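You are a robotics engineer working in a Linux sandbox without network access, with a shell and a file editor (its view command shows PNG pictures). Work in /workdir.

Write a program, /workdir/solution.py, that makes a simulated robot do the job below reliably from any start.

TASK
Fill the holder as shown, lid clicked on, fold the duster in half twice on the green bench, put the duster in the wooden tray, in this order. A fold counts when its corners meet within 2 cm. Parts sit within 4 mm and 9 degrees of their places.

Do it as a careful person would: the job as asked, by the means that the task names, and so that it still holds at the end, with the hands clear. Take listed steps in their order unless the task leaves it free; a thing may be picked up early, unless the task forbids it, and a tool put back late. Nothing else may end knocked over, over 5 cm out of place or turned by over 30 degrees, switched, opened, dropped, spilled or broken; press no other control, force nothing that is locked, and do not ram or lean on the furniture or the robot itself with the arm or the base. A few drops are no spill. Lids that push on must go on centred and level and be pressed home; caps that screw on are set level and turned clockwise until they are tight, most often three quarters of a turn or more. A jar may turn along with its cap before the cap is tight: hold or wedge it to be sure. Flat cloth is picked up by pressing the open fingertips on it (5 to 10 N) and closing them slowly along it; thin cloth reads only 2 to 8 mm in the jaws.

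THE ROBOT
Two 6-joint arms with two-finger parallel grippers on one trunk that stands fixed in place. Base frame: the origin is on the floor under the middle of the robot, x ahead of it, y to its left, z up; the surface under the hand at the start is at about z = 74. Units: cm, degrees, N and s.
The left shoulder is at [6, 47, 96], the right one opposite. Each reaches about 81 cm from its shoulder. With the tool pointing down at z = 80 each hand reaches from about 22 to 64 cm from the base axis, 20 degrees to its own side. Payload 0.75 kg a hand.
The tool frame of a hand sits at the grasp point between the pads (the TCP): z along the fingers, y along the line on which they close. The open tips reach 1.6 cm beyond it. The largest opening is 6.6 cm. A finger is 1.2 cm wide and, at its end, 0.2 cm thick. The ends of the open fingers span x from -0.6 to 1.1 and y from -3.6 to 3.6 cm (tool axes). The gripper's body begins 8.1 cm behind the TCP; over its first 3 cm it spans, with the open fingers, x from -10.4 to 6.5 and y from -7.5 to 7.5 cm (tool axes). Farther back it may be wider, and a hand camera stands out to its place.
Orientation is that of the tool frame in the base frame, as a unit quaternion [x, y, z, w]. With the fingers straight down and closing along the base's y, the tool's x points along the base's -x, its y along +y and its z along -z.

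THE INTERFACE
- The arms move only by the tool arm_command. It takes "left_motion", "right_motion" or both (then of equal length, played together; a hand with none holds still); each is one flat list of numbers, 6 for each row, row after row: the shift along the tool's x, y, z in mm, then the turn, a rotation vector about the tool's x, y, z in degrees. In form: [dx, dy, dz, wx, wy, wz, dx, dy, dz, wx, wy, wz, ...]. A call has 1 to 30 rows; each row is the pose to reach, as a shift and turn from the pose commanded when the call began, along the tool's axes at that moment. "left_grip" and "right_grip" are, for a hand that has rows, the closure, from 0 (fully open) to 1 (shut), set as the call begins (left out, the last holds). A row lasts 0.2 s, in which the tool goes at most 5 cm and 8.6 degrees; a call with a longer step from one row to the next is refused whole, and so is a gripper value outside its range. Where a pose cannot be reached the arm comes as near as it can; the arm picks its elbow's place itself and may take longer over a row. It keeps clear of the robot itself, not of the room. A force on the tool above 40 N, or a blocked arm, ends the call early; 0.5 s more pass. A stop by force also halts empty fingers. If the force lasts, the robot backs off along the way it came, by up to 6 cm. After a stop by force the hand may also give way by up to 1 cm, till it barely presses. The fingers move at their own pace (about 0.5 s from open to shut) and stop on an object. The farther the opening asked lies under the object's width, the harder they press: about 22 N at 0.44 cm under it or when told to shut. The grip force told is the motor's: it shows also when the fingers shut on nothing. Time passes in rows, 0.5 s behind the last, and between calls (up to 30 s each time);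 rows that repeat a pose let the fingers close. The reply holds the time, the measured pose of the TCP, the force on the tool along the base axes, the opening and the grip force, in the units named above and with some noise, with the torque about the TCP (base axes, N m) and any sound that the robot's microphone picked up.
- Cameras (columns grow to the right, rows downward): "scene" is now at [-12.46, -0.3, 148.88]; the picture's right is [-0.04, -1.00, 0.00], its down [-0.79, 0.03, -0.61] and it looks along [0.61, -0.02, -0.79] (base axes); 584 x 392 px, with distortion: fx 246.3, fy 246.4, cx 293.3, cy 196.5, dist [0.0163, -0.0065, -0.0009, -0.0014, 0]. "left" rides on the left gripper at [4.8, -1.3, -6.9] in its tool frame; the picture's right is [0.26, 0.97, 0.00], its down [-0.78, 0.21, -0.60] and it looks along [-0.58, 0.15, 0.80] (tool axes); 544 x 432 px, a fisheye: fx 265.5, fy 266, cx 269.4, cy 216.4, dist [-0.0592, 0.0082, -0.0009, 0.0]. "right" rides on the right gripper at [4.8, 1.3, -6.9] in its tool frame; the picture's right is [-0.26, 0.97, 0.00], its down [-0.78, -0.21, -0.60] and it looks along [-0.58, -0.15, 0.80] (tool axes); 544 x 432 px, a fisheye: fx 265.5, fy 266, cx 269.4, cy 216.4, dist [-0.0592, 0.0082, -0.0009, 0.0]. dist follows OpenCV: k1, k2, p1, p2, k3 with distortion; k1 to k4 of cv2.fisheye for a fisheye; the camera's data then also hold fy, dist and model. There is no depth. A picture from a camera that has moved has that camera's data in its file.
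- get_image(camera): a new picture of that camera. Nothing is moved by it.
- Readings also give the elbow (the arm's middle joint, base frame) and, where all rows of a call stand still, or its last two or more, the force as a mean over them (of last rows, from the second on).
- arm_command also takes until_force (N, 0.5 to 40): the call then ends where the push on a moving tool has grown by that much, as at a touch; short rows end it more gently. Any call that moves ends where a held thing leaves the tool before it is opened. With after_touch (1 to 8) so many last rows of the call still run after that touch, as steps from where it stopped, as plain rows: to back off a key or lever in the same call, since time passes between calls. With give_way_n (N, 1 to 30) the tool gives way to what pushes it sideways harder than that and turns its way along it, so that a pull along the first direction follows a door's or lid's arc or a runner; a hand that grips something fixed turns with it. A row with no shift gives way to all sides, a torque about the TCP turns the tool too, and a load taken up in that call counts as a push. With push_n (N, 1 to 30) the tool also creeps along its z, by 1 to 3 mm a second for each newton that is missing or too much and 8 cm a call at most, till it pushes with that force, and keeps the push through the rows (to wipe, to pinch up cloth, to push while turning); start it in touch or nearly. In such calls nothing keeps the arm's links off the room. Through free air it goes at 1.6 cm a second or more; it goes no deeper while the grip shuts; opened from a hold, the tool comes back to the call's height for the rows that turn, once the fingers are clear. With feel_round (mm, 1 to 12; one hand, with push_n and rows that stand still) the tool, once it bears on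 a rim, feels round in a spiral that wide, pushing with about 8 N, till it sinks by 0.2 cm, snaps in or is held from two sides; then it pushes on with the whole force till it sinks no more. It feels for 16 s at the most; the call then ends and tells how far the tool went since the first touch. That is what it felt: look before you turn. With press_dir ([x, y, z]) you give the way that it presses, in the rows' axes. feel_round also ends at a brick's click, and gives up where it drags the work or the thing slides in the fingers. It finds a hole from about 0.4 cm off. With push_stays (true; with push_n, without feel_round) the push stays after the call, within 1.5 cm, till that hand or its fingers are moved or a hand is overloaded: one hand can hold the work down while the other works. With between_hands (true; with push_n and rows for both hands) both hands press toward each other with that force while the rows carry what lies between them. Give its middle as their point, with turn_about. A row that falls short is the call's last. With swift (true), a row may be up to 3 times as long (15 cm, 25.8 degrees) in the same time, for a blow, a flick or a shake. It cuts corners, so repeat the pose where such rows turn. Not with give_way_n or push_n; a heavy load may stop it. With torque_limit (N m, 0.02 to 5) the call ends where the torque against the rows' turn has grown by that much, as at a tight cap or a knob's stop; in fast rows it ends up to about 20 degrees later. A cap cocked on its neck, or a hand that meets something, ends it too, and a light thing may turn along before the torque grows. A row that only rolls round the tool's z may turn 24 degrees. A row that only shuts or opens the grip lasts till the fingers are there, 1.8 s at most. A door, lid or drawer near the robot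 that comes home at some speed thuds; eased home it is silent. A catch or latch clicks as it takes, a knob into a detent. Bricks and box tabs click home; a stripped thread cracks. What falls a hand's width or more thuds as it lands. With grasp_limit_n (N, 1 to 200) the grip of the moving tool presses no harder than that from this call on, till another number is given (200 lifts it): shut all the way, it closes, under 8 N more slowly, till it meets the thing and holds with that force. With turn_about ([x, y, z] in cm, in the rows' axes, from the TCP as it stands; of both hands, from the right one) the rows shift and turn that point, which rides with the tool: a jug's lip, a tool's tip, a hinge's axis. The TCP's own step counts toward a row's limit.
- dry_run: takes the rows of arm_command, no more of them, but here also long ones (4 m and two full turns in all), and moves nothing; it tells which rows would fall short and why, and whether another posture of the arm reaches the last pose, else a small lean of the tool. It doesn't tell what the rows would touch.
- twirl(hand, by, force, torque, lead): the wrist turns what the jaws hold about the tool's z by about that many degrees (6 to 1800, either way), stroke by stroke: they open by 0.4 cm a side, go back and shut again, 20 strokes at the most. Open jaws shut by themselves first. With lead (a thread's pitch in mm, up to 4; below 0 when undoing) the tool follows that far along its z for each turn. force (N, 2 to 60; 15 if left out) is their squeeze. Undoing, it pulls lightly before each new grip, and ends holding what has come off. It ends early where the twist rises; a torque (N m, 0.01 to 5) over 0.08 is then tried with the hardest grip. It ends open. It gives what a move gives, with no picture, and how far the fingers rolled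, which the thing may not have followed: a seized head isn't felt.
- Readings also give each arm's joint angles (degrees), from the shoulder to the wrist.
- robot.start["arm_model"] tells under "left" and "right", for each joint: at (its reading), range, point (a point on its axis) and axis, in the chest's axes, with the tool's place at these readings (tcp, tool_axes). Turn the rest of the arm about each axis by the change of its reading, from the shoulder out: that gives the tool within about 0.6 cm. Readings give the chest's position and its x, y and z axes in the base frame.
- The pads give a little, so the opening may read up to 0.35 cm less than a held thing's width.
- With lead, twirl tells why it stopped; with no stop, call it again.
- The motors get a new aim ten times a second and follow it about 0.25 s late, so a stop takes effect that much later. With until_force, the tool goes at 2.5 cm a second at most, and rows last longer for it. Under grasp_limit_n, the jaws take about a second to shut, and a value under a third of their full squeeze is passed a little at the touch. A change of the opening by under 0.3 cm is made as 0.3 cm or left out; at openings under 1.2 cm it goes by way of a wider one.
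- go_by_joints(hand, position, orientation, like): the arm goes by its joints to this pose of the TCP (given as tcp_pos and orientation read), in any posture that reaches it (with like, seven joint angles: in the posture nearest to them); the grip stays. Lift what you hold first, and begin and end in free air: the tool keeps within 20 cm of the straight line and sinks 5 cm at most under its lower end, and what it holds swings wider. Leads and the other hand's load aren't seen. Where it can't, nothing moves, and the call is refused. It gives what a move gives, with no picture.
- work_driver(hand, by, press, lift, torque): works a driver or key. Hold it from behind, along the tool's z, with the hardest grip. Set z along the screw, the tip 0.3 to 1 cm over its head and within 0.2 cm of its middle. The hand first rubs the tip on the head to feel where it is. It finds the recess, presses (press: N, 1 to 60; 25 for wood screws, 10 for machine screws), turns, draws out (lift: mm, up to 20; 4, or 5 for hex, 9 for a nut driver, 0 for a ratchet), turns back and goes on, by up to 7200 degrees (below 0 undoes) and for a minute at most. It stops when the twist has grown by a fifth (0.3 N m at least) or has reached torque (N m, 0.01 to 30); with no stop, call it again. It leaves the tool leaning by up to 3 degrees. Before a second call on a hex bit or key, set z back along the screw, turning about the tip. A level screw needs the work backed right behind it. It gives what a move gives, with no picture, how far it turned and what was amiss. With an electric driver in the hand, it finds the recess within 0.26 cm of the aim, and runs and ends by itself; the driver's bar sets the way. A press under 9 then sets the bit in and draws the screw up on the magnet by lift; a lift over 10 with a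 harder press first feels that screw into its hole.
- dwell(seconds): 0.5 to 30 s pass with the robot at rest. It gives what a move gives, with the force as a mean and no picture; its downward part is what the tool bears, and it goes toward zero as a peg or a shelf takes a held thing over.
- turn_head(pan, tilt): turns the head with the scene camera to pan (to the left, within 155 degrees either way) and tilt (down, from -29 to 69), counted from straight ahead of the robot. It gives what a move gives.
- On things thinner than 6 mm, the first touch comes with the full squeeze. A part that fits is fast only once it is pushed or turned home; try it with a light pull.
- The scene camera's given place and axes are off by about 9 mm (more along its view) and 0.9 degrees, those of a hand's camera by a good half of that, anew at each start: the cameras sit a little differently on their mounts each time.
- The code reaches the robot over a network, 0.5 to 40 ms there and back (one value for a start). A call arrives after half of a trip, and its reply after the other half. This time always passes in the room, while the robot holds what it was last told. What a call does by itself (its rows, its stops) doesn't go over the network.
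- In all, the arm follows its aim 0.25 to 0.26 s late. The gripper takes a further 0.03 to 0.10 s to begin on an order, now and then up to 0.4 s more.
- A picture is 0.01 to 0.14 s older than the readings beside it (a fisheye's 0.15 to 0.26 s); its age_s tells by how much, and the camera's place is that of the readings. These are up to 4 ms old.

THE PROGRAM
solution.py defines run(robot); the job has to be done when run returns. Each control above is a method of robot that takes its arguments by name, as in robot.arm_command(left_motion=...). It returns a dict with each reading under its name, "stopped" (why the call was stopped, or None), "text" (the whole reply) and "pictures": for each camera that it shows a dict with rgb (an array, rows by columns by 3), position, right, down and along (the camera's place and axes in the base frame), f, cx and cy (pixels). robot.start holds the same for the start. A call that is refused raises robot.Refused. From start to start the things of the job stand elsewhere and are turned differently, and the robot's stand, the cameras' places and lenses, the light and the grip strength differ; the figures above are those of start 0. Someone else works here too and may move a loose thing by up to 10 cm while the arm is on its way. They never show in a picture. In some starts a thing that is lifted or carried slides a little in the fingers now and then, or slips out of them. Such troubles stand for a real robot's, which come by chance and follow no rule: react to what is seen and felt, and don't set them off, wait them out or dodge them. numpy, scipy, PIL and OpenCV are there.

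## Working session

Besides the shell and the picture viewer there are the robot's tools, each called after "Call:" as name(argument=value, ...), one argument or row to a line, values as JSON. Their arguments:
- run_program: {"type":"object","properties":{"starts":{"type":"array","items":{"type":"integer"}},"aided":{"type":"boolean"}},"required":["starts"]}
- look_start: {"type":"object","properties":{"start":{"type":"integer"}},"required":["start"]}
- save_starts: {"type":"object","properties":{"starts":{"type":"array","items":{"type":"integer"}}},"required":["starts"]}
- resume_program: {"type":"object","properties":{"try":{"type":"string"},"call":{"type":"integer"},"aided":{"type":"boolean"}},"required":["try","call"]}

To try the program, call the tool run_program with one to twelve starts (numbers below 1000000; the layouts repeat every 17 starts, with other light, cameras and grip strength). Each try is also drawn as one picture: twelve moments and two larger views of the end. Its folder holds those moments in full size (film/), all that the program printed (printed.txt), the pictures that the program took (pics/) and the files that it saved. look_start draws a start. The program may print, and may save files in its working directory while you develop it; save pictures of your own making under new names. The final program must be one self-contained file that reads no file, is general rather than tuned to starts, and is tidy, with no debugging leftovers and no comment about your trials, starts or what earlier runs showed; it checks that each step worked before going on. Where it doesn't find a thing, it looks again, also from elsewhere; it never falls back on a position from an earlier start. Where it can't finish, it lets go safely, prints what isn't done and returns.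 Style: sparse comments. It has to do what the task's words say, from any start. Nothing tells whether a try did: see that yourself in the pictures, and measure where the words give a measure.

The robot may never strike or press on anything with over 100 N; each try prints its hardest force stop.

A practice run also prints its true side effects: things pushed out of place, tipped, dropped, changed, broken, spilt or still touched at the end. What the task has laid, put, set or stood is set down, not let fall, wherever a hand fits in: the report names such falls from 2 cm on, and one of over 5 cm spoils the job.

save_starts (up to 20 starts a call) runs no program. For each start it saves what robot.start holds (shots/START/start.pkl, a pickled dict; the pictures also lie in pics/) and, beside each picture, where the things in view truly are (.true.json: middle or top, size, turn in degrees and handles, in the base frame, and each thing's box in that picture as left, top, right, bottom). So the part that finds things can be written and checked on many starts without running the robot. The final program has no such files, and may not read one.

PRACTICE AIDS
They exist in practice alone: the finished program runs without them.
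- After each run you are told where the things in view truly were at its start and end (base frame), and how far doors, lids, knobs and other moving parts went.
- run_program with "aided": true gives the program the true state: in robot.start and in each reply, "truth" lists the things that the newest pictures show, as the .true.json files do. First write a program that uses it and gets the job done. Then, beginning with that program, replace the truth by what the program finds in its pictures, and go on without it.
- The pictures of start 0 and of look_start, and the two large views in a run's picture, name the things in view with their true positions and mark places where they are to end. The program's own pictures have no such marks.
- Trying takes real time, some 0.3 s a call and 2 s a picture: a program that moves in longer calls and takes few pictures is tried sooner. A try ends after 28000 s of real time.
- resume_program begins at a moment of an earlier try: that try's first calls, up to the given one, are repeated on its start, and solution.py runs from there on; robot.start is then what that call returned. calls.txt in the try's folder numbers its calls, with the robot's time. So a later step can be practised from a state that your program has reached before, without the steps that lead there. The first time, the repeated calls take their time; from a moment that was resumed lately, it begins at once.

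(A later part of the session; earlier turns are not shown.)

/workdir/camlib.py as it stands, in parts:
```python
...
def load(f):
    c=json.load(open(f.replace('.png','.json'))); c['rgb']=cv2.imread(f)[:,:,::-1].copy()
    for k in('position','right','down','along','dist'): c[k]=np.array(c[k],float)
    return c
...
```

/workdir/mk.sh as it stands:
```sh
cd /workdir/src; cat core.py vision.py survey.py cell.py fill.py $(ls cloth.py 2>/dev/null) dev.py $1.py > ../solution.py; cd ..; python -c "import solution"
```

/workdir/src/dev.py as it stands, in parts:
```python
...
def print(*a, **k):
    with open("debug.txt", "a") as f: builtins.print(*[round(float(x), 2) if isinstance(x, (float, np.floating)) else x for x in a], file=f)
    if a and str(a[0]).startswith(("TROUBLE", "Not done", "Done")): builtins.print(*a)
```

```bash
cd /workdir; cat src/survey.py src/cell.py
```

```text
# ---------------------------------------------------------------- calibration

def find_eye(view):
    """Sets where the hand camera really sits, from the outline of the open fingers."""
    arm, fingers = view.arm, Fingers(view.width)
    tool = view.pose @ arm.mount.inverse()
    fits = [Fit(fingers, [view], tool.shifted(tool.R @ (x, y, z)), [0.6] * 3 + [0.3] * 3, (25, 15, 8, 4, 2, 2), pivot=arm.mount.p)
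            for x in (-0.6, 0.6) for y in (-0.3, 0.3) for z in (-0.9, 0, 0.9)]
    best = max(fits, key=lambda fit: fit.support)
    best = Fit(fingers, [view], tool, [0.5] * 3 + [0.3] * 3, (2, 2), pivot=arm.mount.p, start=best.pose)
    if best.support > 0.6:
        arm.eye = best.pose.inverse() @ view.pose
    view.refresh()
    return best.support > 0.6


class Sighting:
    """A landmark's pose as one view shows it, with the weight that this deserves."""

    def __init__(self, view, body, fit):
        self.view, self.body = view, body
        self.axes = view.pose.R
        self.camera = fit.pose.inverse() @ view.pose
        self.seen = fit.pose
        play = np.square([0.12] * 3 + [0.15] * 3 if view.arm else [0.03] * 6)
        self.whiten = np.linalg.cholesky(np.linalg.inv(np.linalg.inv(fit.information + 1e-3 * np.eye(6)) + np.diag(play))).T

    def misfit(self, camera, landmark):
        shown, told = self.seen @ self.camera, self.seen @ landmark.inverse() @ camera
        return self.whiten @ np.r_[told.p - shown.p, turn_of(told.R @ shown.R.T)]


class Survey:
    """Finds the joint offsets and camera errors that make all sightings of the landmarks agree."""

    def __init__(self, arms):
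        self.arms = arms
        self.sightings = []
        self.eyes = {arm: arm.eye for arm in arms}
        self.x = np.zeros(12 * len(arms) + 6)
        self.spread = np.r_[np.tile([3, 1.5, 1.5, 4, 2, 4] + [0.1] * 3 + [0.2] * 3, len(arms)), [1.0] * 3 + [0.8] * 3]

    def head_pose(self, view, x=None):
        x = self.x if x is None else x
        return view.told @ Pose().nudged(x[-6:])

    def sight(self, view, body, others=(), rough=False):
        """Adds a sighting of a landmark; with rough, the view may be off by several degrees."""
        guesses = [body.pose]
        if rough:
            found = search_near(body, [view], body.pose, 6, 1.0, range(-12, 13, 4), others)[1]
            guesses = [search_near(body, [view], found, 1, 0.33, (-2, 0, 2), others)[1]]
        spread = [1.5] * 3 + [4.0] * 3 if view.arm else [1.0] * 6
        fits = [Fit(body, [view], guess, spread, reaches, others, guess.inverse()(view.pose.p))
                for guess in guesses for reaches in ((12, 8, 6, 4, 2.5, 2), (5, 4, 3, 2.5, 2))]
        fit = max(fits, key=lambda fit: fit.support)
        if fit.support < 0.55 or fit.expected < 60:
            return None
        self.sightings.append(Sighting(view, body, fit))
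        return fit

    def solve(self):
        bodies = list({sighting.body.name: sighting.body for sighting in self.sightings}.values())
        count = len(self.x)

        def unpack(x):
            hands = {arm: (x[12 * i:12 * i + 6], self.eyes[arm].nudged(x[12 * i + 6:12 * i + 12]))
                     for i, arm in enumerate(self.arms)}
            return hands, {body: standing(*row) for body, row in zip(bodies, x[count:].reshape(-1, 3))}

        def misfits(x):
            hands, places = unpack(x)
            rows = [x[:count] / self.spread]
            for sighting in self.sightings:
                view = sighting.view
                if view.arm:
                    offsets, eye = hands[view.arm]
                    camera = view.arm.forward(view.q + offsets) @ eye
                else:
                    camera = self.head_pose(view, x[:count])
                rows.append(sighting.misfit(camera, places[sighting.body]))
            return np.concatenate(rows)

        x = np.r_[self.x, np.ravel([[*body.pose.p[:2], heading(body.pose.R[:, 0])] for body in bodies])]
        for scale in (30, 8, 3, 3):
            now = misfits(x)
            J = np.array([(misfits(x + 1e-3 * e) - now) / 1e-3 for e in np.eye(len(x))]).T
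            step = np.zeros(len(x))
            for _ in range(6):
                self.sizes = np.linalg.norm((now + J @ step)[count:].reshape(-1, 6), axis=1)
                weights = np.r_[np.ones(count), np.repeat(1 / (1 + (self.sizes / scale) ** 2), 6)]
                step = -np.linalg.solve(J.T @ (J * weights[:, None]), J.T @ (weights * now))
            x = x + step
        self.x = x[:count]
        hands, places = unpack(x)
        for arm in self.arms:
            arm.offsets, arm.eye = hands[arm]
        for body in bodies:
            body.pose = places[body]


# ---------------------------------------------------------------- the bench and what stands on it

HEADROOM = 89.5


def lattice(xs, ys, zs, spacing=1.1):
    axes = [np.linspace(low, high, 1 + int(np.ceil((high - low) / spacing))) for low, high in (xs, ys)]
    return np.array(np.meshgrid(*axes, zs)).reshape(3, -1).T


def hand_points(width):
    """Points over the gripper, its camera and the wrist, in the tool frame."""
    levels = [row[2] for row in FINGER][::-1]
    xs, ys = (np.array([row[i] for row in FINGER])[::-1] for i in (0, 1))
    finger = np.array([[x, y + width / 2, z] for z in np.arange(TIP, -6.6, -0.68)
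                       for x in np.linspace(*(np.interp(z, levels, column) for column in xs.T), 4)
                       for y in (np.interp(z, levels, column) for column in ys.T)])
    rail, lens = lattice((-1.8, 1.9), (-7.7, 7.7), [-7.1, -9.9]), lattice((4, 6.5), (-3, 3), [-6.6])
    bracket, box = lattice((-3.6, -2.5), (-2.6, 2.6), [-8.1]), lattice((-10.8, -5), (-2.7, 2.7), [-9.3])
    return np.vstack([finger, finger * (1, -1, 1), rail, lens, bracket, box, lattice((-11.5, 4), (-3, 3), [-12, -18], 3)])


def lying(part, spot, yaw):
    """The part on its side over spot, its top toward yaw."""
    R = turn([0, 0, yaw]) @ turn([0, 90, 0])
    return Pose(spot + part.radius * UP - part.height / 2 * R[:, 2], R)


def is_lying(pose):
    return pose.R[2, 2] < 0.7


class Cell:
    """What the robot knows of the bench, and the moves that keep clear of it."""

    def __init__(self, robot):
        self.robot = robot
        self.rig = Rig(robot)
        self.holder, self.tray, self.leaflet = Holder(), Tray(), Leaflet()
        self.parts = make_parts()
        self.seated = []
        self.survey = None

    def bodies(self, *without):
        return [body for body in (self.holder, self.tray, self.leaflet, *self.parts)
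                if body.pose is not None and body not in without]

    def look(self, arm=None):
        camera = arm.side if arm else "scene"
        view = View(self.robot.get_image(camera=camera)["pictures"][camera], arm)
        if self.survey and not arm:
            view.pose = self.survey.head_pose(view)
        return view

    def clearance(self, poses, points, *without):
        spots = np.concatenate([pose(points) for pose in poses])
        gaps = [body.depth_outside(body.pose.inverse()(spots)).min() for body in self.bodies(*without)]
        trunk = np.maximum(spots[:, 0] - 21, spots[:, 2] - 84).min()
        return min([trunk] + gaps)

    def route(self, arm, goal, load=None, floor=0.0):
        """A joint path up, across and down, at the lowest height over floor that clears everything."""
        points, start = hand_points(arm.width), arm.pose
        if load:
            points = np.r_[points, load.held(load.solid())]
        for height in np.arange(max(floor, min(start.p[2], goal.p[2])), 108, 1.0):
            up, over = (pose.at_height(max(height, pose.p[2])) for pose in (start, goal))
            first, last = arm.posture(up, arm.q) if height > start.p[2] else arm.q, arm.posture(over)
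            if first is None or last is None:
                continue
            far, spin = up.gap(over)
            n = int(np.ceil(max(far / 3.0, spin / 5.5, np.abs(last - first).max() / 6, 1)))
            across = [first + (last - first) * (i + 1) / n for i in range(n)]
            poses = [arm.forward(first + (last - first) * s + arm.offsets) for s in np.linspace(0, 1, 2 * n + 1)]
            low = min(pose(points)[:, 2].min() for pose in poses)
            if low > max(BENCH + 1.2, floor - 3.5) and self.clearance(poses, points, load) > 1.3:
                rise = arm.joint_path(line(start, up)) + [first] if height > start.p[2] + 0.3 else []
                fall = [last] + arm.joint_path(line(over, goal), last) if height > goal.p[2] + 0.3 else []
                return rise + across + fall
        raise Trouble(f"the {arm.side} hand has no clear way to {goal.p.round(1)}")

    def travel(self, arm, goal, load=None, floor=HEADROOM, **options):
        return self.rig.play({arm: self.route(arm, goal, load, floor)}, **options)

    def vantage(self, arm, spot, yaw=0.0, lean=0.0):
        """Moves to the nearest free pose to the one given, and takes a picture there."""
        back = unit((arm.shoulder - spot) * (1, 1, 0))
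        for retreat in (0, 2, -2, 4, -4, 6, -6, 9, -9, 12, 16, 20):
            pose = Pose(spot + retreat * back, downward(yaw, lean))
            if arm.posture(pose) is not None and self.clearance([pose], hand_points(OPEN)) > 2.5:
                self.travel(arm, pose)
                break
        return self.look(arm)

    def park(self, *arms):
        for arm in arms:
            self.travel(arm, Pose([30, 1.1 * arm.shoulder[1], 102], downward()))

    # ------------------------------------------------------------ first looks

    def find_fixture(self, body, view, xs, ys, yaws):
        others = self.bodies(body)
        score, pose = search(body, [view], xs, ys, [turn([0, 0, yaw]) for yaw in yaws], others=others)
        pose = search_near(body, [view], pose, 1.5, 0.5, range(-6, 7, 2), others)[1]
        fits = [Fit(body, [view], pose, [2, 2, 1.5, 1, 1, 5], reaches) for reaches in ((8, 6, 4, 3, 2, 1.5), (4, 3, 2, 1.5))]
        fit = max(fits, key=lambda fit: fit.support)
        print(body.name, round(score, 2), round(fit.support, 2), fit.pose.p)
        if score > 0.1 and fit.support > 0.5:
            body.pose = standing(*view.on_plane(fit.pose.p, BENCH)[:2], heading(fit.pose.R[:, 0]))

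    def take_stock(self):
        rig = self.rig
        unsure = [arm for arm in rig.arms if not find_eye(View(self.robot.start["pictures"][arm.side], arm))]
        self.park(*rig.arms)
        for arm in unsure:
            find_eye(self.look(arm))
        self.survey = Survey(rig.arms)
        for pan, tilt in ((0, 48), (15, 42), (-15, 55)):
            rig.call("turn_head", pan=pan, tilt=tilt)
            view = self.look()
            if self.holder.pose is None:
                self.find_fixture(self.holder, view, np.arange(30, 76), np.arange(-5, 66), range(-40, 41, 10))
            if self.tray.pose is None:
                self.find_fixture(self.tray, view, np.arange(28, 76, 1.5), np.arange(-72, 10, 1.5), range(-45, 45, 9))
            if self.leaflet.pose is None:
                self.find_fixture(self.leaflet, view, np.arange(45, 105, 1.5), np.arange(-10, 70, 2), range(-36, 37, 6))
            for landmark in self.bodies(self.leaflet):
                self.survey.sight(view, landmark)
            if self.holder.pose and self.tray.pose:
                return view
        raise Trouble("the holder or the tray is not to be seen")

    def calibrate(self, arm, landmark, stations):
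        """Looks at a landmark from stations round it (x, y, z, yaw, lean) to learn the arm's errors."""
        views, seen = [], 0
        for x, y, z, yaw, lean in stations:
            views.append(self.vantage(arm, landmark.pose.p + (x, y, z), yaw, lean))
            fit = self.survey.sight(views[-1], landmark, rough=seen < 3)
            if fit:
                seen += 1
                self.survey.solve()
        print(arm.side, seen, arm.offsets, self.survey.sizes)
        if seen < 3:
            raise Trouble(f"the {arm.side} hand's camera can't make out the {landmark.name}")
        for view in views:
            view.refresh()
        return views

    # ------------------------------------------------------------ loose parts

    def refine(self, part, views, guess, settled=True):
        """How well the views bear out the part near guess, and its pose there (None if they don't)."""
        others = self.bodies(part, self.leaflet)
        fallen = is_lying(guess)
        spread = [0.5, 0.5, 0.2, 0.4, 0.4, 4 if fallen or part.symmetry else 0.01]
        if fallen and not settled:
            spread[2:5] = 0.6, 6, 6
        yaws = (-8, -4, 0, 4, 8) if fallen and not settled else (0,)
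        score, pose = search_near(part, views, guess, 0.6, 0.15, yaws, [o for o in others if o in self.parts])
        yaws = range(-45, 45, 15) if part.symmetry and not (fallen or settled) else (0,)
        starts = [guess] + [spun(part, pose, yaw) for yaw in yaws]
        fit = best_fit(Fit(part, views, start, spread, (5, 3, 2, 2), others, part.height / 2 * UP) for start in starts)
        print("  refine", part.name, score, fit.support, fit.expected, fit.pose.p, fit.pose.R[:, 2] if fallen else heading(fit.pose.R[:, 0]))
        return score + fit.support, fit.pose if score > 0 and fit.support > 0.4 and score + fit.support > 0.8 else None

    def locate(self, part, views):
        """Looks for the part on the bench and on the holder, standing or else lying."""
        part.pose, holder = None, self.holder
        x, y, _ = holder.pose.p
        spots = lattice((max(20, x - 40), x + 20), (y - 38, y + 34), [BENCH], 0.7)
        spots[holder.depth_outside(holder.pose.inverse()(spots + UP)) < 0, 2] += holder.height
        others = self.bodies(holder, self.leaflet)
        for other in others:
            spots = spots[other.depth_outside(other.pose.inverse()(spots + 0.6 * UP)) > 0.6 * part.radius]
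        scores = appearance(part, np.eye(3), spots, views)[0]
        found = [self.refine(part, views, Pose(spots[scores.argmax()]), False)]
        if found[0][0] < 1.25 and part.height > part.radius:
            green = np.mean([sample(view.likeness("green"), view.project(spots + part.radius * UP)) for view in views], 0)
            guesses = []
            for pose in (lying(part, 0, yaw) for yaw in range(0, 360, 12)):
                feet = spots[green < 0.6] + pose.p
                scores = appearance(part, pose.R, feet, views, others)[0]
                guesses.append((-scores.max(), Pose(feet[scores.argmax()], pose.R)))
            found += [self.refine(part, views, guess, False) for _, guess in sorted(guesses, key=lambda pair: pair[0])[:3]]
        pose = max(found, key=lambda pair: pair[0])[1]
        if pose and part.symmetry and is_lying(pose) and part.last_seen is not None:
            # A stick's ends look alike; its foot is the one nearer to where it stood.
            pose = min(pose, spun(part, pose, 180), key=lambda p: np.linalg.norm(p.p - part.last_seen))
        if pose:
            part.pose, part.last_seen = pose, pose.p

    def missing(self, parts, view):
        """Those of the parts that ought to show in the view, but don't."""
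        gone = []
        for part in parts:
            others = [other for other in self.bodies(part) if other in self.parts]
            share = appearance(part, part.pose.R, part.pose.p[None], [view], others)[1][0]
            score = search_near(part, [view], part.pose, 0.6, 0.3, others=others)[0]
            print("    review", part.name, share, score) if share > 0.3 and score < 0.3 else None
            if share > 0.4 and score < 0.0:
                gone.append(part)
        return gone
```

```bash
cd /workdir; cat src/fill.py src/dev.py src/t_fill.py lib.py
```

```text
# ---------------------------------------------------------------- filling the holder

FLOOR = 1.0
LID_SEAT = 3.2
CONTACT = np.array([0.3, 0.0, TIP - 0.4])
# How high above its foot each part is gripped, and the opening that this reads.
GRIPS = {"tin": (3.1, 5.1), "lid": (0.8, 5.6), "bottle": (4.8, 3.5), "brush": (7.3, 2.15),
         "pale stick": (5.4, 1.5), "dark stick": (5.4, 1.5)}
LEANS = [0] + [sign * angle for angle in (12, 22, 30, 38, 45, 52, 60, 70, 90) for sign in (1, -1)]
OVERVIEW = [(-8, 0, 26, 0, -20), (-10, 12, 22, -20, -10), (-20, 0, 20, 0, 0), (-10, -12, 22, 20, -10)]


def opening(part, releasing=False):
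    return min(OPEN, GRIPS[part.name][1] + (0.7 if releasing and part.symmetry else 1.8))


def grasp(part, pose, axes):
    """The tool pose that grips the part at pose, with the tool's axes given in the part's frame."""
    raised = max(0.0, 1.05 - part.radius) if is_lying(pose) else 0.0
    return (pose @ Pose(GRIPS[part.name][0] * UP - axes @ CONTACT, axes)).shifted(raised * UP)


def backed_off(part, tool, share=1.0):
    """The tool drawn back from its grip till it is clear of the part."""
    return tool.shifted(-share * (part.height - GRIPS[part.name][0] + 2.5) * tool.R[:, 2])


def holding(part, pose, rise):
    """The tool pose that holds the part at rise above pose."""
    return pose.shifted(rise * UP) @ part.held.inverse()


class Filler:
    def __init__(self, cell):
        self.cell, self.rig, self.arm = cell, cell.rig, cell.rig.left
        self.tin, self.lid = cell.parts[:2]
        self.loose = list(cell.parts)
        self.views = []

    def seat(self, part, holder, entering=False):
        """The part's place; a stick enters tipped a little, which keeps the fingers off the brush."""
        if part is self.lid:
            return holder @ self.cell.holder.pose.inverse() @ self.tin.pose.shifted(LID_SEAT * UP)
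        x, y, _ = Holder.sockets[part.name]
        return holder @ Pose([x, y, FLOOR], turn([3.0 if entering and part.symmetry else 0, 0, 0]))

    # ------------------------------------------------------------ planning

    def best_axes(self, part, pose, width, lean, liked):
        """The room left and the tool's axes in the part's frame, for the best grip at pose with this lean."""
        points, choices = hand_points(width), [(-9, -9, 0)]
        beneath = self.tin if part is self.lid and self.tin not in self.loose and pose.p[2] > BENCH + 3 else None
        for yaw in range(0, 360, 90 if part.symmetry else 10):
            tool = grasp(part, pose, downward(yaw, lean))
            clear = backed_off(part, tool)
            if abs(tool.R[2, 1]) > (0.25 if part.symmetry else 0.09) or tool.R[2, 2] > -0.3:
                continue
            if all(self.arm.posture(step, easy=True) is not None for step in (tool, tool.shifted(4 * UP), clear.at_height(HEADROOM))):
                way = [tool, tool.shifted(3.5 * UP)] + line(tool, clear, 1.3) + line(clear, clear.at_height(HEADROOM), 2.0)
                room = min(self.cell.clearance(way, points, part, beneath), 4 * (tool(points)[:, 2].min() - BENCH) + 0.3)
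                choices.append((min(room, 1.2) - abs(wrap(heading(tool.R[:, 1]) - 90 - liked)) / 300, room, yaw))
        _, room, yaw = max(choices)
        return room, downward(yaw, lean)

    def plan(self, part, start, goal):
        """The tool's axes for the grip and the part's spin at the goal, leaning no more than need be."""
        best, choice = 0.1, None
        for lean in LEANS:
            room, taking = self.best_axes(part, start, opening(part), lean, 40)
            if room > best:
                spare, leaving = self.best_axes(part, goal, opening(part, True), lean, heading(self.cell.holder.pose.R[:, 1]))
                if min(room, spare + 0.4) > best:
                    best, choice = min(room, spare + 0.4), (taking, Pose(R=leaving @ taking.T))
                    print("  plan", lean, spare, room, heading(-(start.R @ taking)[:, 0]), heading(-leaving[:, 0]))
            if best > 0.55:
                break
        return choice

    def free_spots(self, part):
        """Places on the bare bench, well inside the arm's reach, the roomiest first."""
        spots = lattice((26, 60), self.cell.holder.pose.p[1] + np.array([-20, 25]), [BENCH], 2.0)
        spots = spots[np.abs(np.linalg.norm((spots - self.arm.shoulder)[:, :2], axis=1) - 43) < 9]
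        around = spots[:, None] + 5 * ring(12)[0]
        green = np.max([sample(view.likeness("green"), view.project(around)) for view in self.views], 0).mean(1)
        room = np.min([body.depth_outside(body.pose.inverse()(spots + UP)) for body in self.cell.bodies(part)], 0)
        merit = np.minimum(room, 14) - 30 * (1 - green)
        for _ in range(3):
            if merit.max() > 3:
                spot = spots[merit.argmax()]
                merit[np.linalg.norm(spots - spot, axis=1) < 8] = 0
                yield spot

    def staging(self, part, seat):
        """A pose on the bench that the part can be brought to, and seated from, and the plan to bring it there."""
        spots = list(self.free_spots(part))
        goals = [Pose(spot) for spot in spots]
        if is_lying(part.pose):
            goals += [lying(part, spot, heading(self.arm.shoulder - spot) + yaw) for yaw in (0, 45, -45, 90, -90) for spot in spots]
        for goal in goals:
            plan = self.plan(part, part.pose, goal)
            if plan and (any(self.plan(part, goal, Pose(spot)) for spot in spots) if is_lying(goal) else self.plan(part, goal, seat)):
                return goal, plan
        raise Setback(f"there is no room for the hand at the {part.name}")

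    # ------------------------------------------------------------ seeing

    def find_parts(self, views):
        self.views = views
        for part in self.loose:
            part.pose = None
        for part in self.loose:
            self.cell.locate(part, views)

    def overview(self):
        return [self.cell.vantage(self.arm, self.cell.holder.pose.p + row[:3], *row[3:]) for row in OVERVIEW]

    def holder_in(self, view):
        """Where the holder is as this view has it."""
        cell, known = self.cell, self.cell.holder.pose
        fit = Fit(cell.holder, [view], known, [0.3] * 6, (6, 4, 2.5, 2), cell.bodies(cell.holder, cell.leaflet),
                  known.inverse()(view.pose.p))
        return fit.pose if fit.support > 0.5 else known

    def measure(self, part):
        """Takes a picture, and from it how the part lies in the fingers if that has changed."""
        view = self.cell.look(self.arm)
        known, grip = view.tool @ part.held, part.held.inverse()(CONTACT)
        support = Fit(part, [view], known, [1e-3] * 6, (2,)).support
        if support < 0.75 * part.support:
            spread = [0.3] * 3 + [5] * 3
            fit = best_fit(Fit(part, [view], known, spread, reaches, pivot=grip) for reaches in ((8, 5, 3, 2, 2), (4, 3, 2, 2)))
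            print("    refit", support, fit.support, fit.expected)
            if fit.support > max(support + 0.15, 0.5) or part.support > 1:
                part.held, part.support = view.tool.inverse() @ fit.pose, fit.support
        part.pose = view.tool @ part.held
        print("  measure %.2f" % support, "held", part.held.p, (part.pose.R[:2, 2] * 57.3), DEV(self, part))
        return view

    def sits(self, part, views):
        """Whether the views show the part in its place; if so, that is taken as its pose."""
        cell = self.cell
        seat = self.seat(part, self.holder_in(views[0]) if len(views) == 1 else cell.holder.pose)
        spread = [0.3, 0.3, 0.5, 3, 3, 4 if part.symmetry else 0.01]
        others = cell.bodies(part, cell.leaflet)
        fit = best_fit(Fit(part, views, seat, spread, reaches, others) for reaches in ((8, 5, 3, 2, 2), (3, 2, 2)))
        miss = fit.pose.p - seat.p
        print("  seated", part.name, fit.support, miss, fit.pose.R[:2, 2] * 57.3, DEV(self, part))
        if fit.support < 0.45 or np.abs(miss).max() > 0.6 or fit.pose.R[2, 2] < 0.99:
            return False
        part.pose = self.seat(part, cell.holder.pose).shifted(np.clip(miss, -0.12, 0.12) * (1, 1, 0))
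        return True

    # ------------------------------------------------------------ handling

    def check_hold(self, part, reply=None):
        part.last_seen = (self.arm.pose @ part.held).p
        if abs(self.arm.width - GRIPS[part.name][1]) > 0.35 or reply and reply["stopped"]:
            raise Setback(f"the {part.name} is not held as it should be")

    def let_go(self, part):
        arm = self.arm
        self.rig.grip(arm, max(opening(part, True), min(arm.width + 0.7, OPEN)))
        for goal in (backed_off(part, arm.pose), arm.pose.shifted(6 * UP + 2 * unit(arm.shoulder - arm.pose.p))):
            if arm.posture(goal, arm.q) is not None:
                return self.rig.go(arm, goal, step=1.5)

    def pick(self, part, axes, wary):
        cell, arm, rig = self.cell, self.arm, self.rig
        rig.grip(arm, opening(part))
        cell.travel(arm, backed_off(part, grasp(part, part.pose, axes)).at_height(HEADROOM))
        for share in (0.85, 0.0, 0.0):
            view = cell.look(arm)
            others = [other for other in self.loose if other is not part and other.pose]
            part.pose = cell.refine(part, [view], part.pose)[1]
            if part.pose is None or wary and cell.missing(others, view):
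                raise Setback("the parts no longer stand where they stood")
            goal = backed_off(part, grasp(part, part.pose, axes), share)
            if rig.go(arm, goal, within=0.15, step=1.5, until_force=12)["stopped"]:
                raise Setback(f"the hand met something on its way to the {part.name}")
        rig.grip(arm, 0, grasp_limit_n=20)
        part.held, part.support = arm.pose.inverse() @ part.pose, np.inf
        print("  width", arm.width, "held", part.held.p)
        self.check_hold(part)
        self.check_hold(part, rig.go(arm, arm.pose.shifted(1.5 * UP), step=1.0))
        self.measure(part)

    def lower(self, part, pose):
        """Lowers the part toward pose till it touches, and tells how far above it that is."""
        self.rig.go(self.arm, holding(part, pose, -0.4), step=0.15, until_force=6)
        self.check_hold(part)
        return (self.arm.pose @ part.held).p[2] - pose.p[2]

    def set_down(self, part, pose):
        self.check_hold(part, self.cell.travel(self.arm, holding(part, pose, 2.0), part, 0))
        self.measure(part)
        self.check_hold(part, self.rig.go(self.arm, holding(part, pose, 1.0), within=0.2))
        self.lower(part, pose)
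        self.let_go(part)

    def insert(self, part, spin):
        cell, arm, rig = self.cell, self.arm, self.rig
        depth = self.tin.height - LID_SEAT if part is self.lid else Holder.height - FLOOR

        def see_seat():
            return self.seat(part, self.holder_in(self.measure(part)), True) @ spin

        self.check_hold(part, cell.travel(arm, holding(part, self.seat(part, cell.holder.pose, True) @ spin, depth + 2.0), part, 0))
        for attempt in range(4):
            seat = see_seat()
            for tries in range(8):
                self.check_hold(part, rig.go(arm, holding(part, seat, depth + 0.45)))
                seat = see_seat()
                miss = part.pose.p - seat.p
                print("    off", miss)
                if np.hypot(*miss[:2]) < 0.1 + 0.015 * tries and miss[2] < depth + 0.75:
                    break
            if self.lower(part, seat) > 0.45:
                rig.push(arm, 6, 5, feel_round=4)
                print("  felt", (arm.pose @ part.held).p - seat.p, arm.force)
            if see_seat().p[2] + 0.45 > part.pose.p[2]:
                return self.let_go(part)
            rig.go(arm, arm.pose.shifted(1.2 * UP))
        raise Setback(f"the {part.name} does not go in")

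    def press_lid(self):
        arm, rig = self.arm, self.rig
        R = arm.pose.R
        touch = Pose(self.lid.pose.p + self.lid.height * UP - R @ (CONTACT[0], 0, TIP), R)
        rig.grip(arm, 0)
        rig.go(arm, touch.shifted(1.2 * UP), within=0.2)
        early, rig.heard = rig.heard, ""
        rig.go(arm, touch.shifted(-0.6 * UP), step=0.15, until_force=6)
        for force in (14, 22, 30):
            rig.push(arm, force, 10)
            print("  pushed", force, arm.force, arm.pose.p - touch.p, DEV(self, self.lid))
            if "snap" in rig.heard:
                break
        rig.go(arm, touch.shifted(3.0 * UP), step=1.0)
        if "snap" not in early + rig.heard:
            raise Setback("the lid has not clicked on")

    def install(self, part, wary):
        if part.pose is None:
            raise Setback(f"the {part.name} is not to be seen")
        seat = self.seat(part, self.cell.holder.pose, True)
        plan = None if is_lying(part.pose) else self.plan(part, part.pose, seat)
        if not plan:
            goal, (axes, spin) = self.staging(part, seat)
            print("  staging", goal.p, goal.R[:, 2])
            self.pick(part, axes, wary)
            self.set_down(part, goal @ spin)
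            raise Setback(f"the {part.name} has to be taken anew")
        self.pick(part, plan[0], wary)
        self.rig.heard = ""
        self.insert(part, plan[1])
        if not self.sits(part, [self.cell.look(self.arm)]):
            raise Setback(f"the {part.name} is not in its place")
        if part is self.lid:
            self.press_lid()

    def fill(self):
        cell, arm = self.cell, self.arm
        self.find_parts(cell.calibrate(arm, cell.holder, OVERVIEW + [(-2, -4, 17, 80, 0), (-4, 4, 17, -60, 0)]))
        setbacks = 0
        while self.loose:
            part = self.loose[0]
            print(part.name, "#", cell.robot.n)
            try:
                self.install(part, setbacks == 0)
                self.loose.remove(part)
                setbacks = 0
            except Setback as setback:
                print("  SETBACK", setback, "#", cell.robot.n, arm.width)
                setbacks += 1
                if setbacks > 7:
                    raise
                if arm.pose.p[2] < HEADROOM - 1:
                    self.let_go(part)
                self.rig.grip(arm, OPEN)
                part.pose = None
                self.find_parts(self.overview())
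        views = self.overview()
        for part in cell.parts:
            self.sits(part, views)


# ---- development only
import pickle, time
np.set_printoptions(precision=2, suppress=True, linewidth=200)


class Spy:
    def __init__(self, robot):
        self._r = robot; self.start = robot.start; self.Refused = robot.Refused
        self.log = []; self.truth = {}; self.n = 0; self.note(robot.start)

    def note(self, r):
        for t in r.get("truth") or []:
            self.truth[t["name"] + ("_top" if "top" in t else "")] = t

    def __getattr__(self, name):
        def f(**kw):
            r = getattr(self._r, name)(**kw); self.n += 1
            self.note(r)
            self.log.append((name, kw, {k: v for k, v in r.items() if k != "text"}))
            extra = {k: v for k, v in r.items() if v is not None and not k.startswith(("stops so far", "stopped in", "left_", "right_", "chest", "head", "left j", "right j")) and k not in ("t", "text", "truth", "pictures", "taken")}
            if extra: print("   #%d" % self.n, str(extra).replace("the force on the tool changed by as much as was asked", "touch").split("; the commanded")[0].replace("{'stopped': ", ""), extra.get("heard", ""))
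            return r
        return f

    def save(self):
        pickle.dump(dict(start=self.start, log=self.log), open("log.pkl", "wb"))


import builtins
def print(*a, **k):
    with open("debug.txt", "a") as f: builtins.print(*[round(float(x), 2) if isinstance(x, (float, np.floating)) else x for x in a], file=f)
    if a and str(a[0]).startswith(("TROUBLE", "Not done", "Done")): builtins.print(*a)


NAMES = {'tin': 'polish tin', 'lid': 'red lid', 'bottle': 'lemon oil bottle', 'brush': 'round wax brush', 'pale stick': 'pale filler stick', 'dark stick': 'dark filler stick'}


def DEV(f, part):
    T = f.cell.robot.truth
    if NAMES[part.name] not in T or "green bench_top" not in T: return "#%d" % f.cell.robot.n
    t = T[NAMES[part.name]]; b = T["green bench_top"]["top"]
    x, y, _ = Holder.sockets.get(part.name, Holder.sockets["tin"])
    return "#%d true %s tilt %s" % (f.cell.robot.n, np.array(t["centre"]) - [b[0] - 10 + x, b[1] + 34 + y, 74 + part.height / 2], t.get("tilt"))


BIAS = np.zeros(3)


def run(robot):
    spy = Spy(robot)
    try:
        cell = Cell(spy)
        cell.take_stock()
        Filler(cell).fill()
        cell.park(cell.rig.left)
    except Trouble as e:
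        print("TROUBLE", e)
    finally:
        spy.save()
import pickle,json,sys,os
for f in os.environ.get('MODS','core vision survey cell fill').split():
    exec(compile(open(f'/workdir/src/{f}.py').read(),f'/workdir/src/{f}.py','exec'))
np.set_printoptions(precision=2,suppress=True,linewidth=200)
def draw(view,bodies,sc=2,box=None,gamma=.8):
    im=cv2.resize((255*(view.lens['rgb']/255.)**gamma).astype(np.uint8),None,fx=sc,fy=sc,interpolation=2)
    cv2.drawContours(im,cv2.findContours(cv2.resize(view.free,None,fx=sc,fy=sc,interpolation=0),1,1)[0],-1,(255,0,255),1)
    for b,pose in bodies:
        l,px,ac,w,n=match_edges(b,pose,view,2,[])
        for u in view.project(pose(b.contour(pose.inverse()(view.pose.p))[:,:3]))*sc+(sc-1)/2: cv2.circle(im,(int(u[0]*16),int(u[1]*16)),10,(0,255,255),-1,16,4)
    if box: im=im[int(box[1]*sc):int(box[3]*sc),int(box[0]*sc):int(box[2]*sc)]
    return im
def sheet(ims,cols,name='pics/a.png'):
    ims=list(ims)
    while len(ims)%cols: ims.append(ims[0]*0)
    cv2.imwrite(name,np.vstack([np.hstack(ims[i:i+cols]) for i in range(0,len(ims),cols)])[:,:,::-1])
def truth(s):
    T={}
    for c in ['scene','left','right']:
        for t in json.load(open(f'/workdir/shots/{s%17}/pics/000_{c}.true.json'))['things']: T[t['name']+('_top' if 'top' in t else '')]=t
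    return T
NAMES={'tin':'polish tin','lid':'red lid','bottle':'lemon oil bottle','brush':'round wax brush','pale stick':'pale filler stick','dark stick':'dark filler stick'}
class Replay:
    class Refused(Exception): pass
    def __init__(s,d):
        L=pickle.load(open(d+'/log.pkl','rb'));s.start=L['start'];s.log=L['log'];s.n=0;s.truth={};s.extra=L.get('extra')
    def __getattr__(s,name):
        def f(**kw):
            nm,k,r=s.log[s.n];s.n+=1;assert nm==name,(nm,name,s.n);return r
        return f
def DEV(*a): return ''
def view_at(cell,n):
    log=cell.robot.log
    r=next(log[i][2] for i in range(n-1,-1,-1) if 'left_tcp_pos' in log[i][2])
    for a in cell.rig.arms:
        a.q=np.array(r[a.side+'_joint angles'])[JOINTS];a.read(r)
    (c,p),=log[n-1][2]['pictures'].items()
    v=View(p,None if c=='scene' else getattr(cell.rig,c))
    if c=='scene': v.pose=cell.survey.head_pose(v)
    return v
def truth_at(cell,n):
    T={}
    for r in [cell.robot.start]+[l[2] for l in cell.robot.log[:n]]:
        for t in r.get('truth') or []: T[t['name']+('_top' if 'top' in t else '')]=t
    return T
```

```bash
cd /workdir; sh mk.sh t_fill
```

```text
(no output)
```

Call:
run_program(
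  starts=[5,12,0,7],
  aided=true,
)

```text
start 5: the program ran to its end; ended at 344 s after 202 calls; force stops 0; side effects: none; picture: runs/016_start5/film.png
truly, at the start (base frame, cm): polish tin middle [44.1, 8.6, 76.1], turned 127.0 degrees; lemon oil bottle middle [52.2, 24.5, 78.7], turned 74.0 degrees; round wax brush middle [38.4, 35.4, 79.6], turned 77.0 degrees; pale filler stick middle [51.1, 16.3, 77.1], turned -40.0 degrees; dark filler stick middle [38.1, 15.2, 77.1], turned -160.0 degrees; red lid middle [41.0, 26.1, 74.6], turned -126.0 degrees; duster middle [49.4, -19.0, 74.0], its own corners [[32.3, -0.7, 74.1], [31.5, -35.0, 74.1], [65.6, -36.5, 74.1], [66.5, -2.2, 74.1]], 100% lying open; green bench top [70.0, -18.0, 74.0], turned -90.0 degrees; wooden tray top [45.8, -51.6, 74.5], turned -97.0 degrees
truly, at the end (base frame, cm): polish tin middle [59.9, 23.6, 77.1], turned 117.0 degrees; lemon oil bottle middle [60.0, 16.9, 79.7], turned 53.0 degrees; round wax brush middle [59.9, 11.4, 80.6], turned 36.0 degrees; pale filler stick middle [57.9, 6.6, 78.1], turned -90.0 degrees; dark filler stick middle [62.0, 6.7, 78.1], turned 180.0 degrees; red lid middle [59.9, 23.6, 78.8], turned -57.0 degrees; duster middle [49.4, -19.0, 74.0], its own corners [[32.3, -0.7, 74.1], [31.5, -35.0, 74.1], [65.6, -36.5, 74.1], [66.5, -2.2, 74.1]], 100% lying open; green bench top [70.0, -18.0, 74.0], turned -90.0 degrees; wooden tray top [45.8, -51.6, 74.5], turned -97.0 degrees; wooden tray middle [45.8, -51.6, 75.5], turned -97.0 degrees

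start 12: the program ran to its end; ended at 347 s after 206 calls; force stops 0; side effects: none; picture: runs/016_start12/film.png
truly, at the start (base frame, cm): polish tin middle [27.4, 36.7, 76.1], turned -134.0 degrees; lemon oil bottle middle [26.7, 26.8, 78.7], turned 75.0 degrees; round wax brush middle [38.6, 44.1, 79.6], turned 120.0 degrees; pale filler stick middle [32.4, 51.0, 77.1], turned -79.0 degrees; dark filler stick middle [37.2, 35.7, 77.1], turned 15.0 degrees; red lid middle [31.7, 19.6, 74.6], turned 16.0 degrees; duster middle [40.2, -0.9, 74.0], its own corners [[23.2, 17.5, 74.1], [22.2, -16.9, 74.1], [56.4, -18.5, 74.1], [57.2, 15.8, 74.1]], 100% lying open; green bench top [60.0, -3.0, 74.0], turned -90.0 degrees; wooden tray top [51.3, -44.4, 74.5], turned -96.0 degrees
truly, at the end (base frame, cm): polish tin middle [49.9, 38.7, 77.1], turned -134.0 degrees; lemon oil bottle middle [50.1, 31.8, 79.7], turned 124.0 degrees; round wax brush middle [50.1, 26.4, 80.6], turned 170.0 degrees; pale filler stick middle [47.8, 21.7, 78.1], turned 0.0 degrees; dark filler stick middle [52.2, 21.5, 78.1], turned 90.0 degrees; red lid middle [49.9, 38.7, 79.0], turned 37.0 degrees; duster middle [40.2, -0.9, 74.0], its own corners [[23.2, 17.5, 74.1], [22.2, -16.9, 74.1], [56.4, -18.5, 74.1], [57.2, 15.8, 74.1]], 100% lying open; green bench top [60.0, -3.0, 74.0], turned -90.0 degrees; wooden tray top [51.3, -44.4, 74.5], turned -96.0 degrees; wooden tray middle [51.3, -44.4, 75.5], turned -96.0 degrees

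start 0: the program ran to its end; ended at 325 s after 185 calls; force stops 0; side effects: dark stick is still touched; picture: runs/016_start0/film.png
truly, at the start (base frame, cm): polish tin middle [42.6, 28.0, 76.1], turned -127.0 degrees; lemon oil bottle middle [49.0, 45.1, 78.7], turned 162.0 degrees; round wax brush middle [49.6, 22.2, 79.6], turned -173.0 degrees; pale filler stick middle [43.6, 42.2, 77.1], turned 76.0 degrees; dark filler stick middle [29.1, 27.3, 77.1], turned -91.0 degrees; red lid middle [39.0, 18.1, 74.6], turned 103.0 degrees; duster middle [49.1, -3.8, 74.0], its own corners [[31.6, 14.1, 74.1], [31.5, -20.2, 74.1], [65.7, -21.0, 74.1], [65.8, 13.4, 74.1]], 100% lying open; green bench top [65.0, -3.0, 74.0], turned -90.0 degrees; wooden tray top [45.5, -36.4, 74.5], turned -105.0 degrees; wooden tray middle [45.5, -36.4, 75.5], turned -105.0 degrees; leaflet middle [80.7, 25.6, 87.3], turned -107.0 degrees
truly, at the end (base frame, cm): polish tin middle [55.2, 38.5, 77.1], turned -44.0 degrees; lemon oil bottle middle [55.1, 31.8, 79.7], turned -149.0 degrees; round wax brush middle [55.1, 26.4, 80.6], turned -123.0 degrees; pale filler stick middle [43.6, 42.2, 77.1], turned 76.0 degrees; dark filler stick middle [33.8, 26.9, 76.3], turned 173.0 degrees; red lid middle [55.2, 38.5, 78.8], turned 145.0 degrees; duster middle [49.1, -3.8, 74.0], its own corners [[31.6, 14.1, 74.1], [31.5, -20.2, 74.1], [65.7, -21.0, 74.1], [65.8, 13.4, 74.1]], 100% lying open; green bench top [65.0, -3.0, 74.0], turned -90.0 degrees; wooden tray top [45.5, -36.4, 74.5], turned -105.0 degrees; wooden tray middle [45.5, -36.4, 75.5], turned -105.0 degrees
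TROUBLE arm_command was refused: row 23 steps farther than a row can; nothing moved

start 7: the program ran to its end; ended at 202 s after 116 calls; force stops 0; side effects: wax brush is still touched; picture: runs/016_start7/film.png
truly, at the start (base frame, cm): polish tin middle [41.7, 12.3, 76.1], turned 31.0 degrees; lemon oil bottle middle [36.5, 31.3, 78.7], turned -80.0 degrees; round wax brush middle [49.4, 38.6, 79.6], turned 31.0 degrees; pale filler stick middle [48.8, 17.7, 77.1], turned -63.0 degrees; dark filler stick middle [40.7, 42.2, 77.1], turned 78.0 degrees; red lid middle [29.4, 21.4, 74.6], turned -35.0 degrees; duster middle [45.6, -12.7, 74.0], its own corners [[30.1, 7.0, 74.1], [26.4, -27.2, 74.1], [60.3, -31.5, 74.1], [64.0, 2.6, 74.1]], 100% lying open; green bench top [65.0, -13.0, 74.0], turned -90.0 degrees; wooden tray top [41.0, -50.3, 74.5], turned -83.0 degrees; leaflet middle [76.7, 17.8, 87.3], turned -96.0 degrees
truly, at the end (base frame, cm): polish tin middle [54.9, 28.7, 77.1], turned 82.0 degrees; lemon oil bottle middle [55.1, 21.8, 79.7], turned -28.0 degrees; round wax brush middle [49.6, 38.5, 81.0], turned 31.0 degrees; pale filler stick middle [48.8, 17.7, 77.1], turned -63.0 degrees; dark filler stick middle [40.7, 42.2, 77.1], turned 78.0 degrees; red lid middle [54.9, 28.7, 78.8], turned 17.0 degrees; duster middle [45.6, -12.7, 74.0], its own corners [[30.1, 7.0, 74.1], [26.4, -27.2, 74.1], [60.3, -31.5, 74.1], [64.0, 2.6, 74.1]], 100% lying open; green bench top [65.0, -13.0, 74.0], turned -90.0 degrees; wooden tray top [41.0, -50.3, 74.5], turned -83.0 degrees; wooden tray middle [41.0, -50.3, 75.5], turned -83.0 degrees; leaflet middle [76.7, 17.8, 87.3], turned -96.0 degrees
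TROUBLE the left hand has no clear way to [56.1 17.5 86.9]
```

```bash
cd /workdir; grep -A22 "^lid #" runs/016_start12/debug.txt | grep -v "refine\|plan" | cut -c1-200 | head -40; grep -i "pushed\|snap" runs/016_start12/debug.txt runs/016_start5/debug.txt | cut -c1-220; echo; tail -22 runs/016_start0/debug.txt | cut -c1-200; echo; tail -12 runs/016_start7/debug.txt | cut -c1-200
```

```text
lid # 49
  width 5.59 held [ 0.35 -0.08  2.06]
    refit 0.48 0.66 62
  measure 0.48 held [ 0.48 -0.01  1.9 ] [-0.32 -0.56] #64 true [-18.4 -19.    1.5] tilt 0
  measure 0.73 held [ 0.48 -0.01  1.9 ] [0.66 0.37] #66 true [0.1 0.3 6.7] tilt 1
  measure 0.77 held [ 0.48 -0.01  1.9 ] [0.1  0.33] #68 true [0.  0.1 5.5] tilt 1
    off [-0.07 -0.11  1.39]
  measure 0.73 held [ 0.48 -0.01  1.9 ] [-0.06  0.02] #70 true [0.1 0.2 5.5] tilt 1
    off [ 0.01 -0.07  1.41]
   #71 "stopped in row 13 (left hand): touch 
  measure 0.77 held [ 0.48 -0.01  1.9 ] [-0.46 -0.02] #72 true [0.1 0.1 4.4] tilt 0
   #73 {'heard': 'snap'} snap
  seated lid 0.77 [ 0.01 -0.08  0.42] [-0.25 -0.54] #75 true [0.1 0.1 4.4] tilt 0
   #79 "stopped in row 11 (left hand): touch 
  pushed 14 [-4.01  0.88 12.37] [ 0.64 -0.01  0.27] #80 true [0.2 0.1 4.4] tilt 0
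  pushed 22 [-8.87  2.   22.76] [ 0.67 -0.02  0.27] #81 true [0.2 0.1 4.4] tilt 1
  pushed 30 [-12.6    2.7   30.71] [ 0.71 -0.03  0.25] #82 true [0.2 0.1 4.4] tilt 1
bottle # 83
runs/016_start12/debug.txt:   #73 {'heard': 'snap'} snap
runs/016_start12/debug.txt:  pushed 14 [-4.01  0.88 12.37] [ 0.64 -0.01  0.27] #80 true [0.2 0.1 4.4] tilt 0
runs/016_start12/debug.txt:  pushed 22 [-8.87  2.   22.76] [ 0.67 -0.02  0.27] #81 true [0.2 0.1 4.4] tilt 1
runs/016_start12/debug.txt:  pushed 30 [-12.6    2.7   30.71] [ 0.71 -0.03  0.25] #82 true [0.2 0.1 4.4] tilt 1
runs/016_start5/debug.txt:   #88 {'heard': 'snap'} snap
runs/016_start5/debug.txt:  pushed 14 [-4.05  1.77 10.52] [ 0.56 -0.14  0.19] #88 true [ 0.2 -0.1  4.2] tilt 0

  refine dark stick 0.84 1.0 72 [28.51 27.39 74.13] -1.51
  width 1.51 held [0.32 0.04 6.68]
    refit 0.98 1.0 50
  measure 0.98 held [0.35 0.05 6.71] [0.07 0.16] #153 true [-28.1   5.6   1.5] tilt 0
   #154 'stopped in row 6 (left hand): the held thing left the tool 
  SETBACK the dark stick is not held as it should be # 154 0.0
  refine dark stick 0.51 0.42 83 [52.79 20.07 76.41] -29.28
  refine dark stick 0.89 0.88 288 [32.47 30.06 75.02] [ 0.27 -0.96  0.  ]
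  refine dark stick 0.89 0.89 288 [34.15 24.09 75.06] [-0.27  0.96 -0.01]
  refine dark stick 0.88 0.87 288 [32.47 30.06 75.03] [ 0.27 -0.96  0.  ]
  refine pale stick 0.87 0.84 216 [43.01 42.17 74.22] -15.47
dark stick # 165
  plan 45 5.3 1.15 106.26 90.0
  plan 0 1.38 6.8 -0.0 90.0
  staging [34.   20.71 74.  ] [0. 0. 1.]
  refine dark stick 0.85 0.99 72 [33.93 23.99 75.03] [-0.25  0.97 -0.01]
  refine dark stick 0.77 0.58 72 [34.11 23.89 75.02] [-0.26  0.96 -0.01]
  refine dark stick 0.8 0.99 72 [34.01 23.87 75.  ] [-0.26  0.97 -0.01]
  width 1.51 held [4.04 0.21 5.19]
    refit 0.11 1.0 58
  measure 0.11 held [4.12 0.09 5.18] [-14.19  55.5 ] #184 true [-23.3   5.3  -0.8] tilt 90
TROUBLE arm_command was refused: row 23 steps farther than a row can; nothing moved

   #98 "stopped in row 15 (left hand): touch 
  measure 0.80 held [0.39 0.01 6.03] [-0.18  0.12] #99 true [0.1 0.  1. ] tilt 0
  seated bottle 0.91 [ 0.17 -0.04 -0.05] [-0.57  0.5 ] #102 true [0.1 0.  1. ] tilt 0
brush # 102
  plan 0 3.36 6.19 40.0 90.0
  refine brush 0.8 0.94 63 [50.12 39.18 73.75] -0.0
  refine brush 0.82 0.83 84 [50.15 39.28 73.71] -0.0
  refine brush 0.75 0.72 95 [50.17 39.31 73.9 ] -0.0
  width 2.17 held [ 0.29 -0.02  8.49]
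    refit 0.74 0.79 70
  measure 0.74 held [ 0.32 -0.07  8.48] [-0.68  1.18] #116 true [-5.4 22.1  1.4] tilt 1
TROUBLE the left hand has no clear way to [56.1 17.5 86.9]
```

```bash
cd /workdir; cat > t22.py <<'E'
from lib import *
for d,rng in (('runs/016_start12',range(68,83)),('runs/016_start5',range(78,90))):
    L=pickle.load(open(d+'/log.pkl','rb'))['log']
    for n in rng:
        nm,k,r=L[n-1]
        t=[t for t in r.get('truth') or [] if t['name']=='red lid']
        print(n,nm,{a:b for a,b in k.items() if 'motion' not in a},r.get('t'),r.get('left_tcp_pos'),r.get('left_wrist_force'),r.get('left_width'),r.get('heard'),t[0]['centre'] if t else '')
    print(t)
E
python t22.py | cut -c1-330
```

```text
68 get_image {'camera': 'left'} None None None None None [50.0, 38.7, 80.1]
69 arm_command {} 123.4 [50.1, 39.46, 81.49] [0.0, -0.2, -0.7] 5.59 None [50.1, 38.8, 80.1]
70 get_image {'camera': 'left'} None None None None None [50.1, 38.8, 80.1]
71 arm_command {'until_force': 6} 126.9 [50.12, 39.41, 80.37] [1.1, -0.1, 3.8] 5.59 None [50.1, 38.7, 79.0]
72 get_image {'camera': 'left'} None None None None None [50.1, 38.7, 79.0]
73 arm_command {'left_grip': 0.0} 128.0 [50.0, 39.42, 80.36] [-1.2, 0.2, -0.2] 6.59 snap [50.1, 38.7, 79.0]
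74 arm_command {} 129.7 [50.15, 39.34, 83.67] [-1.0, -0.6, -0.7] 6.59 None [50.1, 38.7, 79.0]
75 get_image {'camera': 'left'} None None None None None [50.1, 38.7, 79.0]
76 arm_command {'left_grip': 1.0} 132.8 [50.17, 39.36, 83.7] [-1.5, 0.3, 0.9] 0.0 None [50.1, 38.7, 79.0]
77 arm_command {} 134.2 [50.15, 39.25, 82.37] [-0.2, -0.2, -0.2] 0.0 None [50.1, 38.7, 79.0]
78 arm_command {} 135.5 [50.1, 39.3, 82.2] [-0.5, -0.1, 1.0] 0.0 None [50.1, 38.7, 79.0]
79 arm_command {'until_force': 6} 138.4 [50.26, 39.28, 81.24] [-0.9, 0.4, 4.5] 0.0 None [50.2, 38.7, 79.0]
80 arm_command {'push_n': 14, 'press_dir': [-0.01598617688248748, 0.015369664441044336, 0.9997540775550487]} 140.9 [50.68, 39.25, 81.22] [-4.9, 0.7, 16.7] 0.0 None [50.2, 38.7, 79.0]
81 arm_command {'push_n': 22, 'press_dir': [-0.01709635125514788, 0.0366320821718639, 0.9991825686096453]} 143.5 [50.71, 39.24, 81.21] [-10.2, 1.8, 24.0] 0.0 None [50.2, 38.7, 79.0]
82 arm_command {'push_n': 30, 'press_dir': [-0.017090150767696818, 0.03946246642150035, 0.9990748923805473]} 146.0 [50.75, 39.23, 81.19] [-13.1, 2.4, 30.8] 0.0 None [50.2, 38.7, 79.0]
[{'name': 'red lid', 'centre': [50.2, 38.7, 79.0], 'size': [5.7, 5.7, 1.2], 'yaw': 37.0, 'tilt': 1, 'foot_top_z': [78.3, 79.6]}]
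78 arm_command {'left_grip': 0.0} 141.3 [59.96, 23.91, 80.44] [-2.0, 1.5, 0.4] 6.6 None [60.0, 23.6, 79.0]
79 arm_command {} 142.9 [59.88, 23.91, 82.86] [4.3, -0.4, -0.3] 6.6 None [60.0, 23.6, 79.0]
80 get_image {'camera': 'left'} None None None None None [60.0, 23.6, 79.0]
81 arm_command {'left_grip': 1.0} 145.9 [59.7, 23.99, 82.53] [1.0, -1.1, -0.4] 0.0 None [60.0, 23.6, 79.0]
82 arm_command {} 147.3 [60.15, 23.93, 82.92] [-1.1, 1.6, 0.1] 0.0 None [60.0, 23.6, 79.0]
83 arm_command {} 148.7 [59.74, 23.72, 81.83] [-0.3, 0.0, -0.4] 0.0 None [60.0, 23.6, 79.0]
84 arm_command {} 150.1 [59.8, 24.16, 81.43] [4.9, -2.8, 0.4] 0.0 None [60.0, 23.6, 79.0]
85 arm_command {} 151.4 [59.82, 23.8, 82.24] [1.1, 0.2, -0.4] 0.0 None [60.0, 23.6, 79.0]
86 arm_command {} 152.8 [59.88, 23.98, 82.18] [2.5, -2.0, -0.3] 0.0 None [60.0, 23.6, 79.0]
87 arm_command {'until_force': 6} 156.4 [59.95, 23.98, 81.18] [-1.4, 0.3, 1.7] 0.0 None [60.0, 23.6, 79.0]
88 arm_command {'push_n': 14, 'press_dir': [-0.008282053746237385, 0.0026348747461857635, 0.9999622318078135]} 159.0 [60.39, 23.81, 81.03] [-6.9, 3.1, 15.2] 0.0 snap [60.2, 23.5, 78.8]
89 arm_command {} 160.7 [59.34, 24.19, 81.6] [-2.8, 2.7, 0.3] 0.0 None [59.9, 23.6, 78.8]
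[{'name': 'red lid', 'centre': [59.9, 23.6, 78.8], 'size': [5.7, 5.7, 1.2], 'yaw': -57.0, 'tilt': 0, 'foot_top_z': [78.2, 79.5]}]
```

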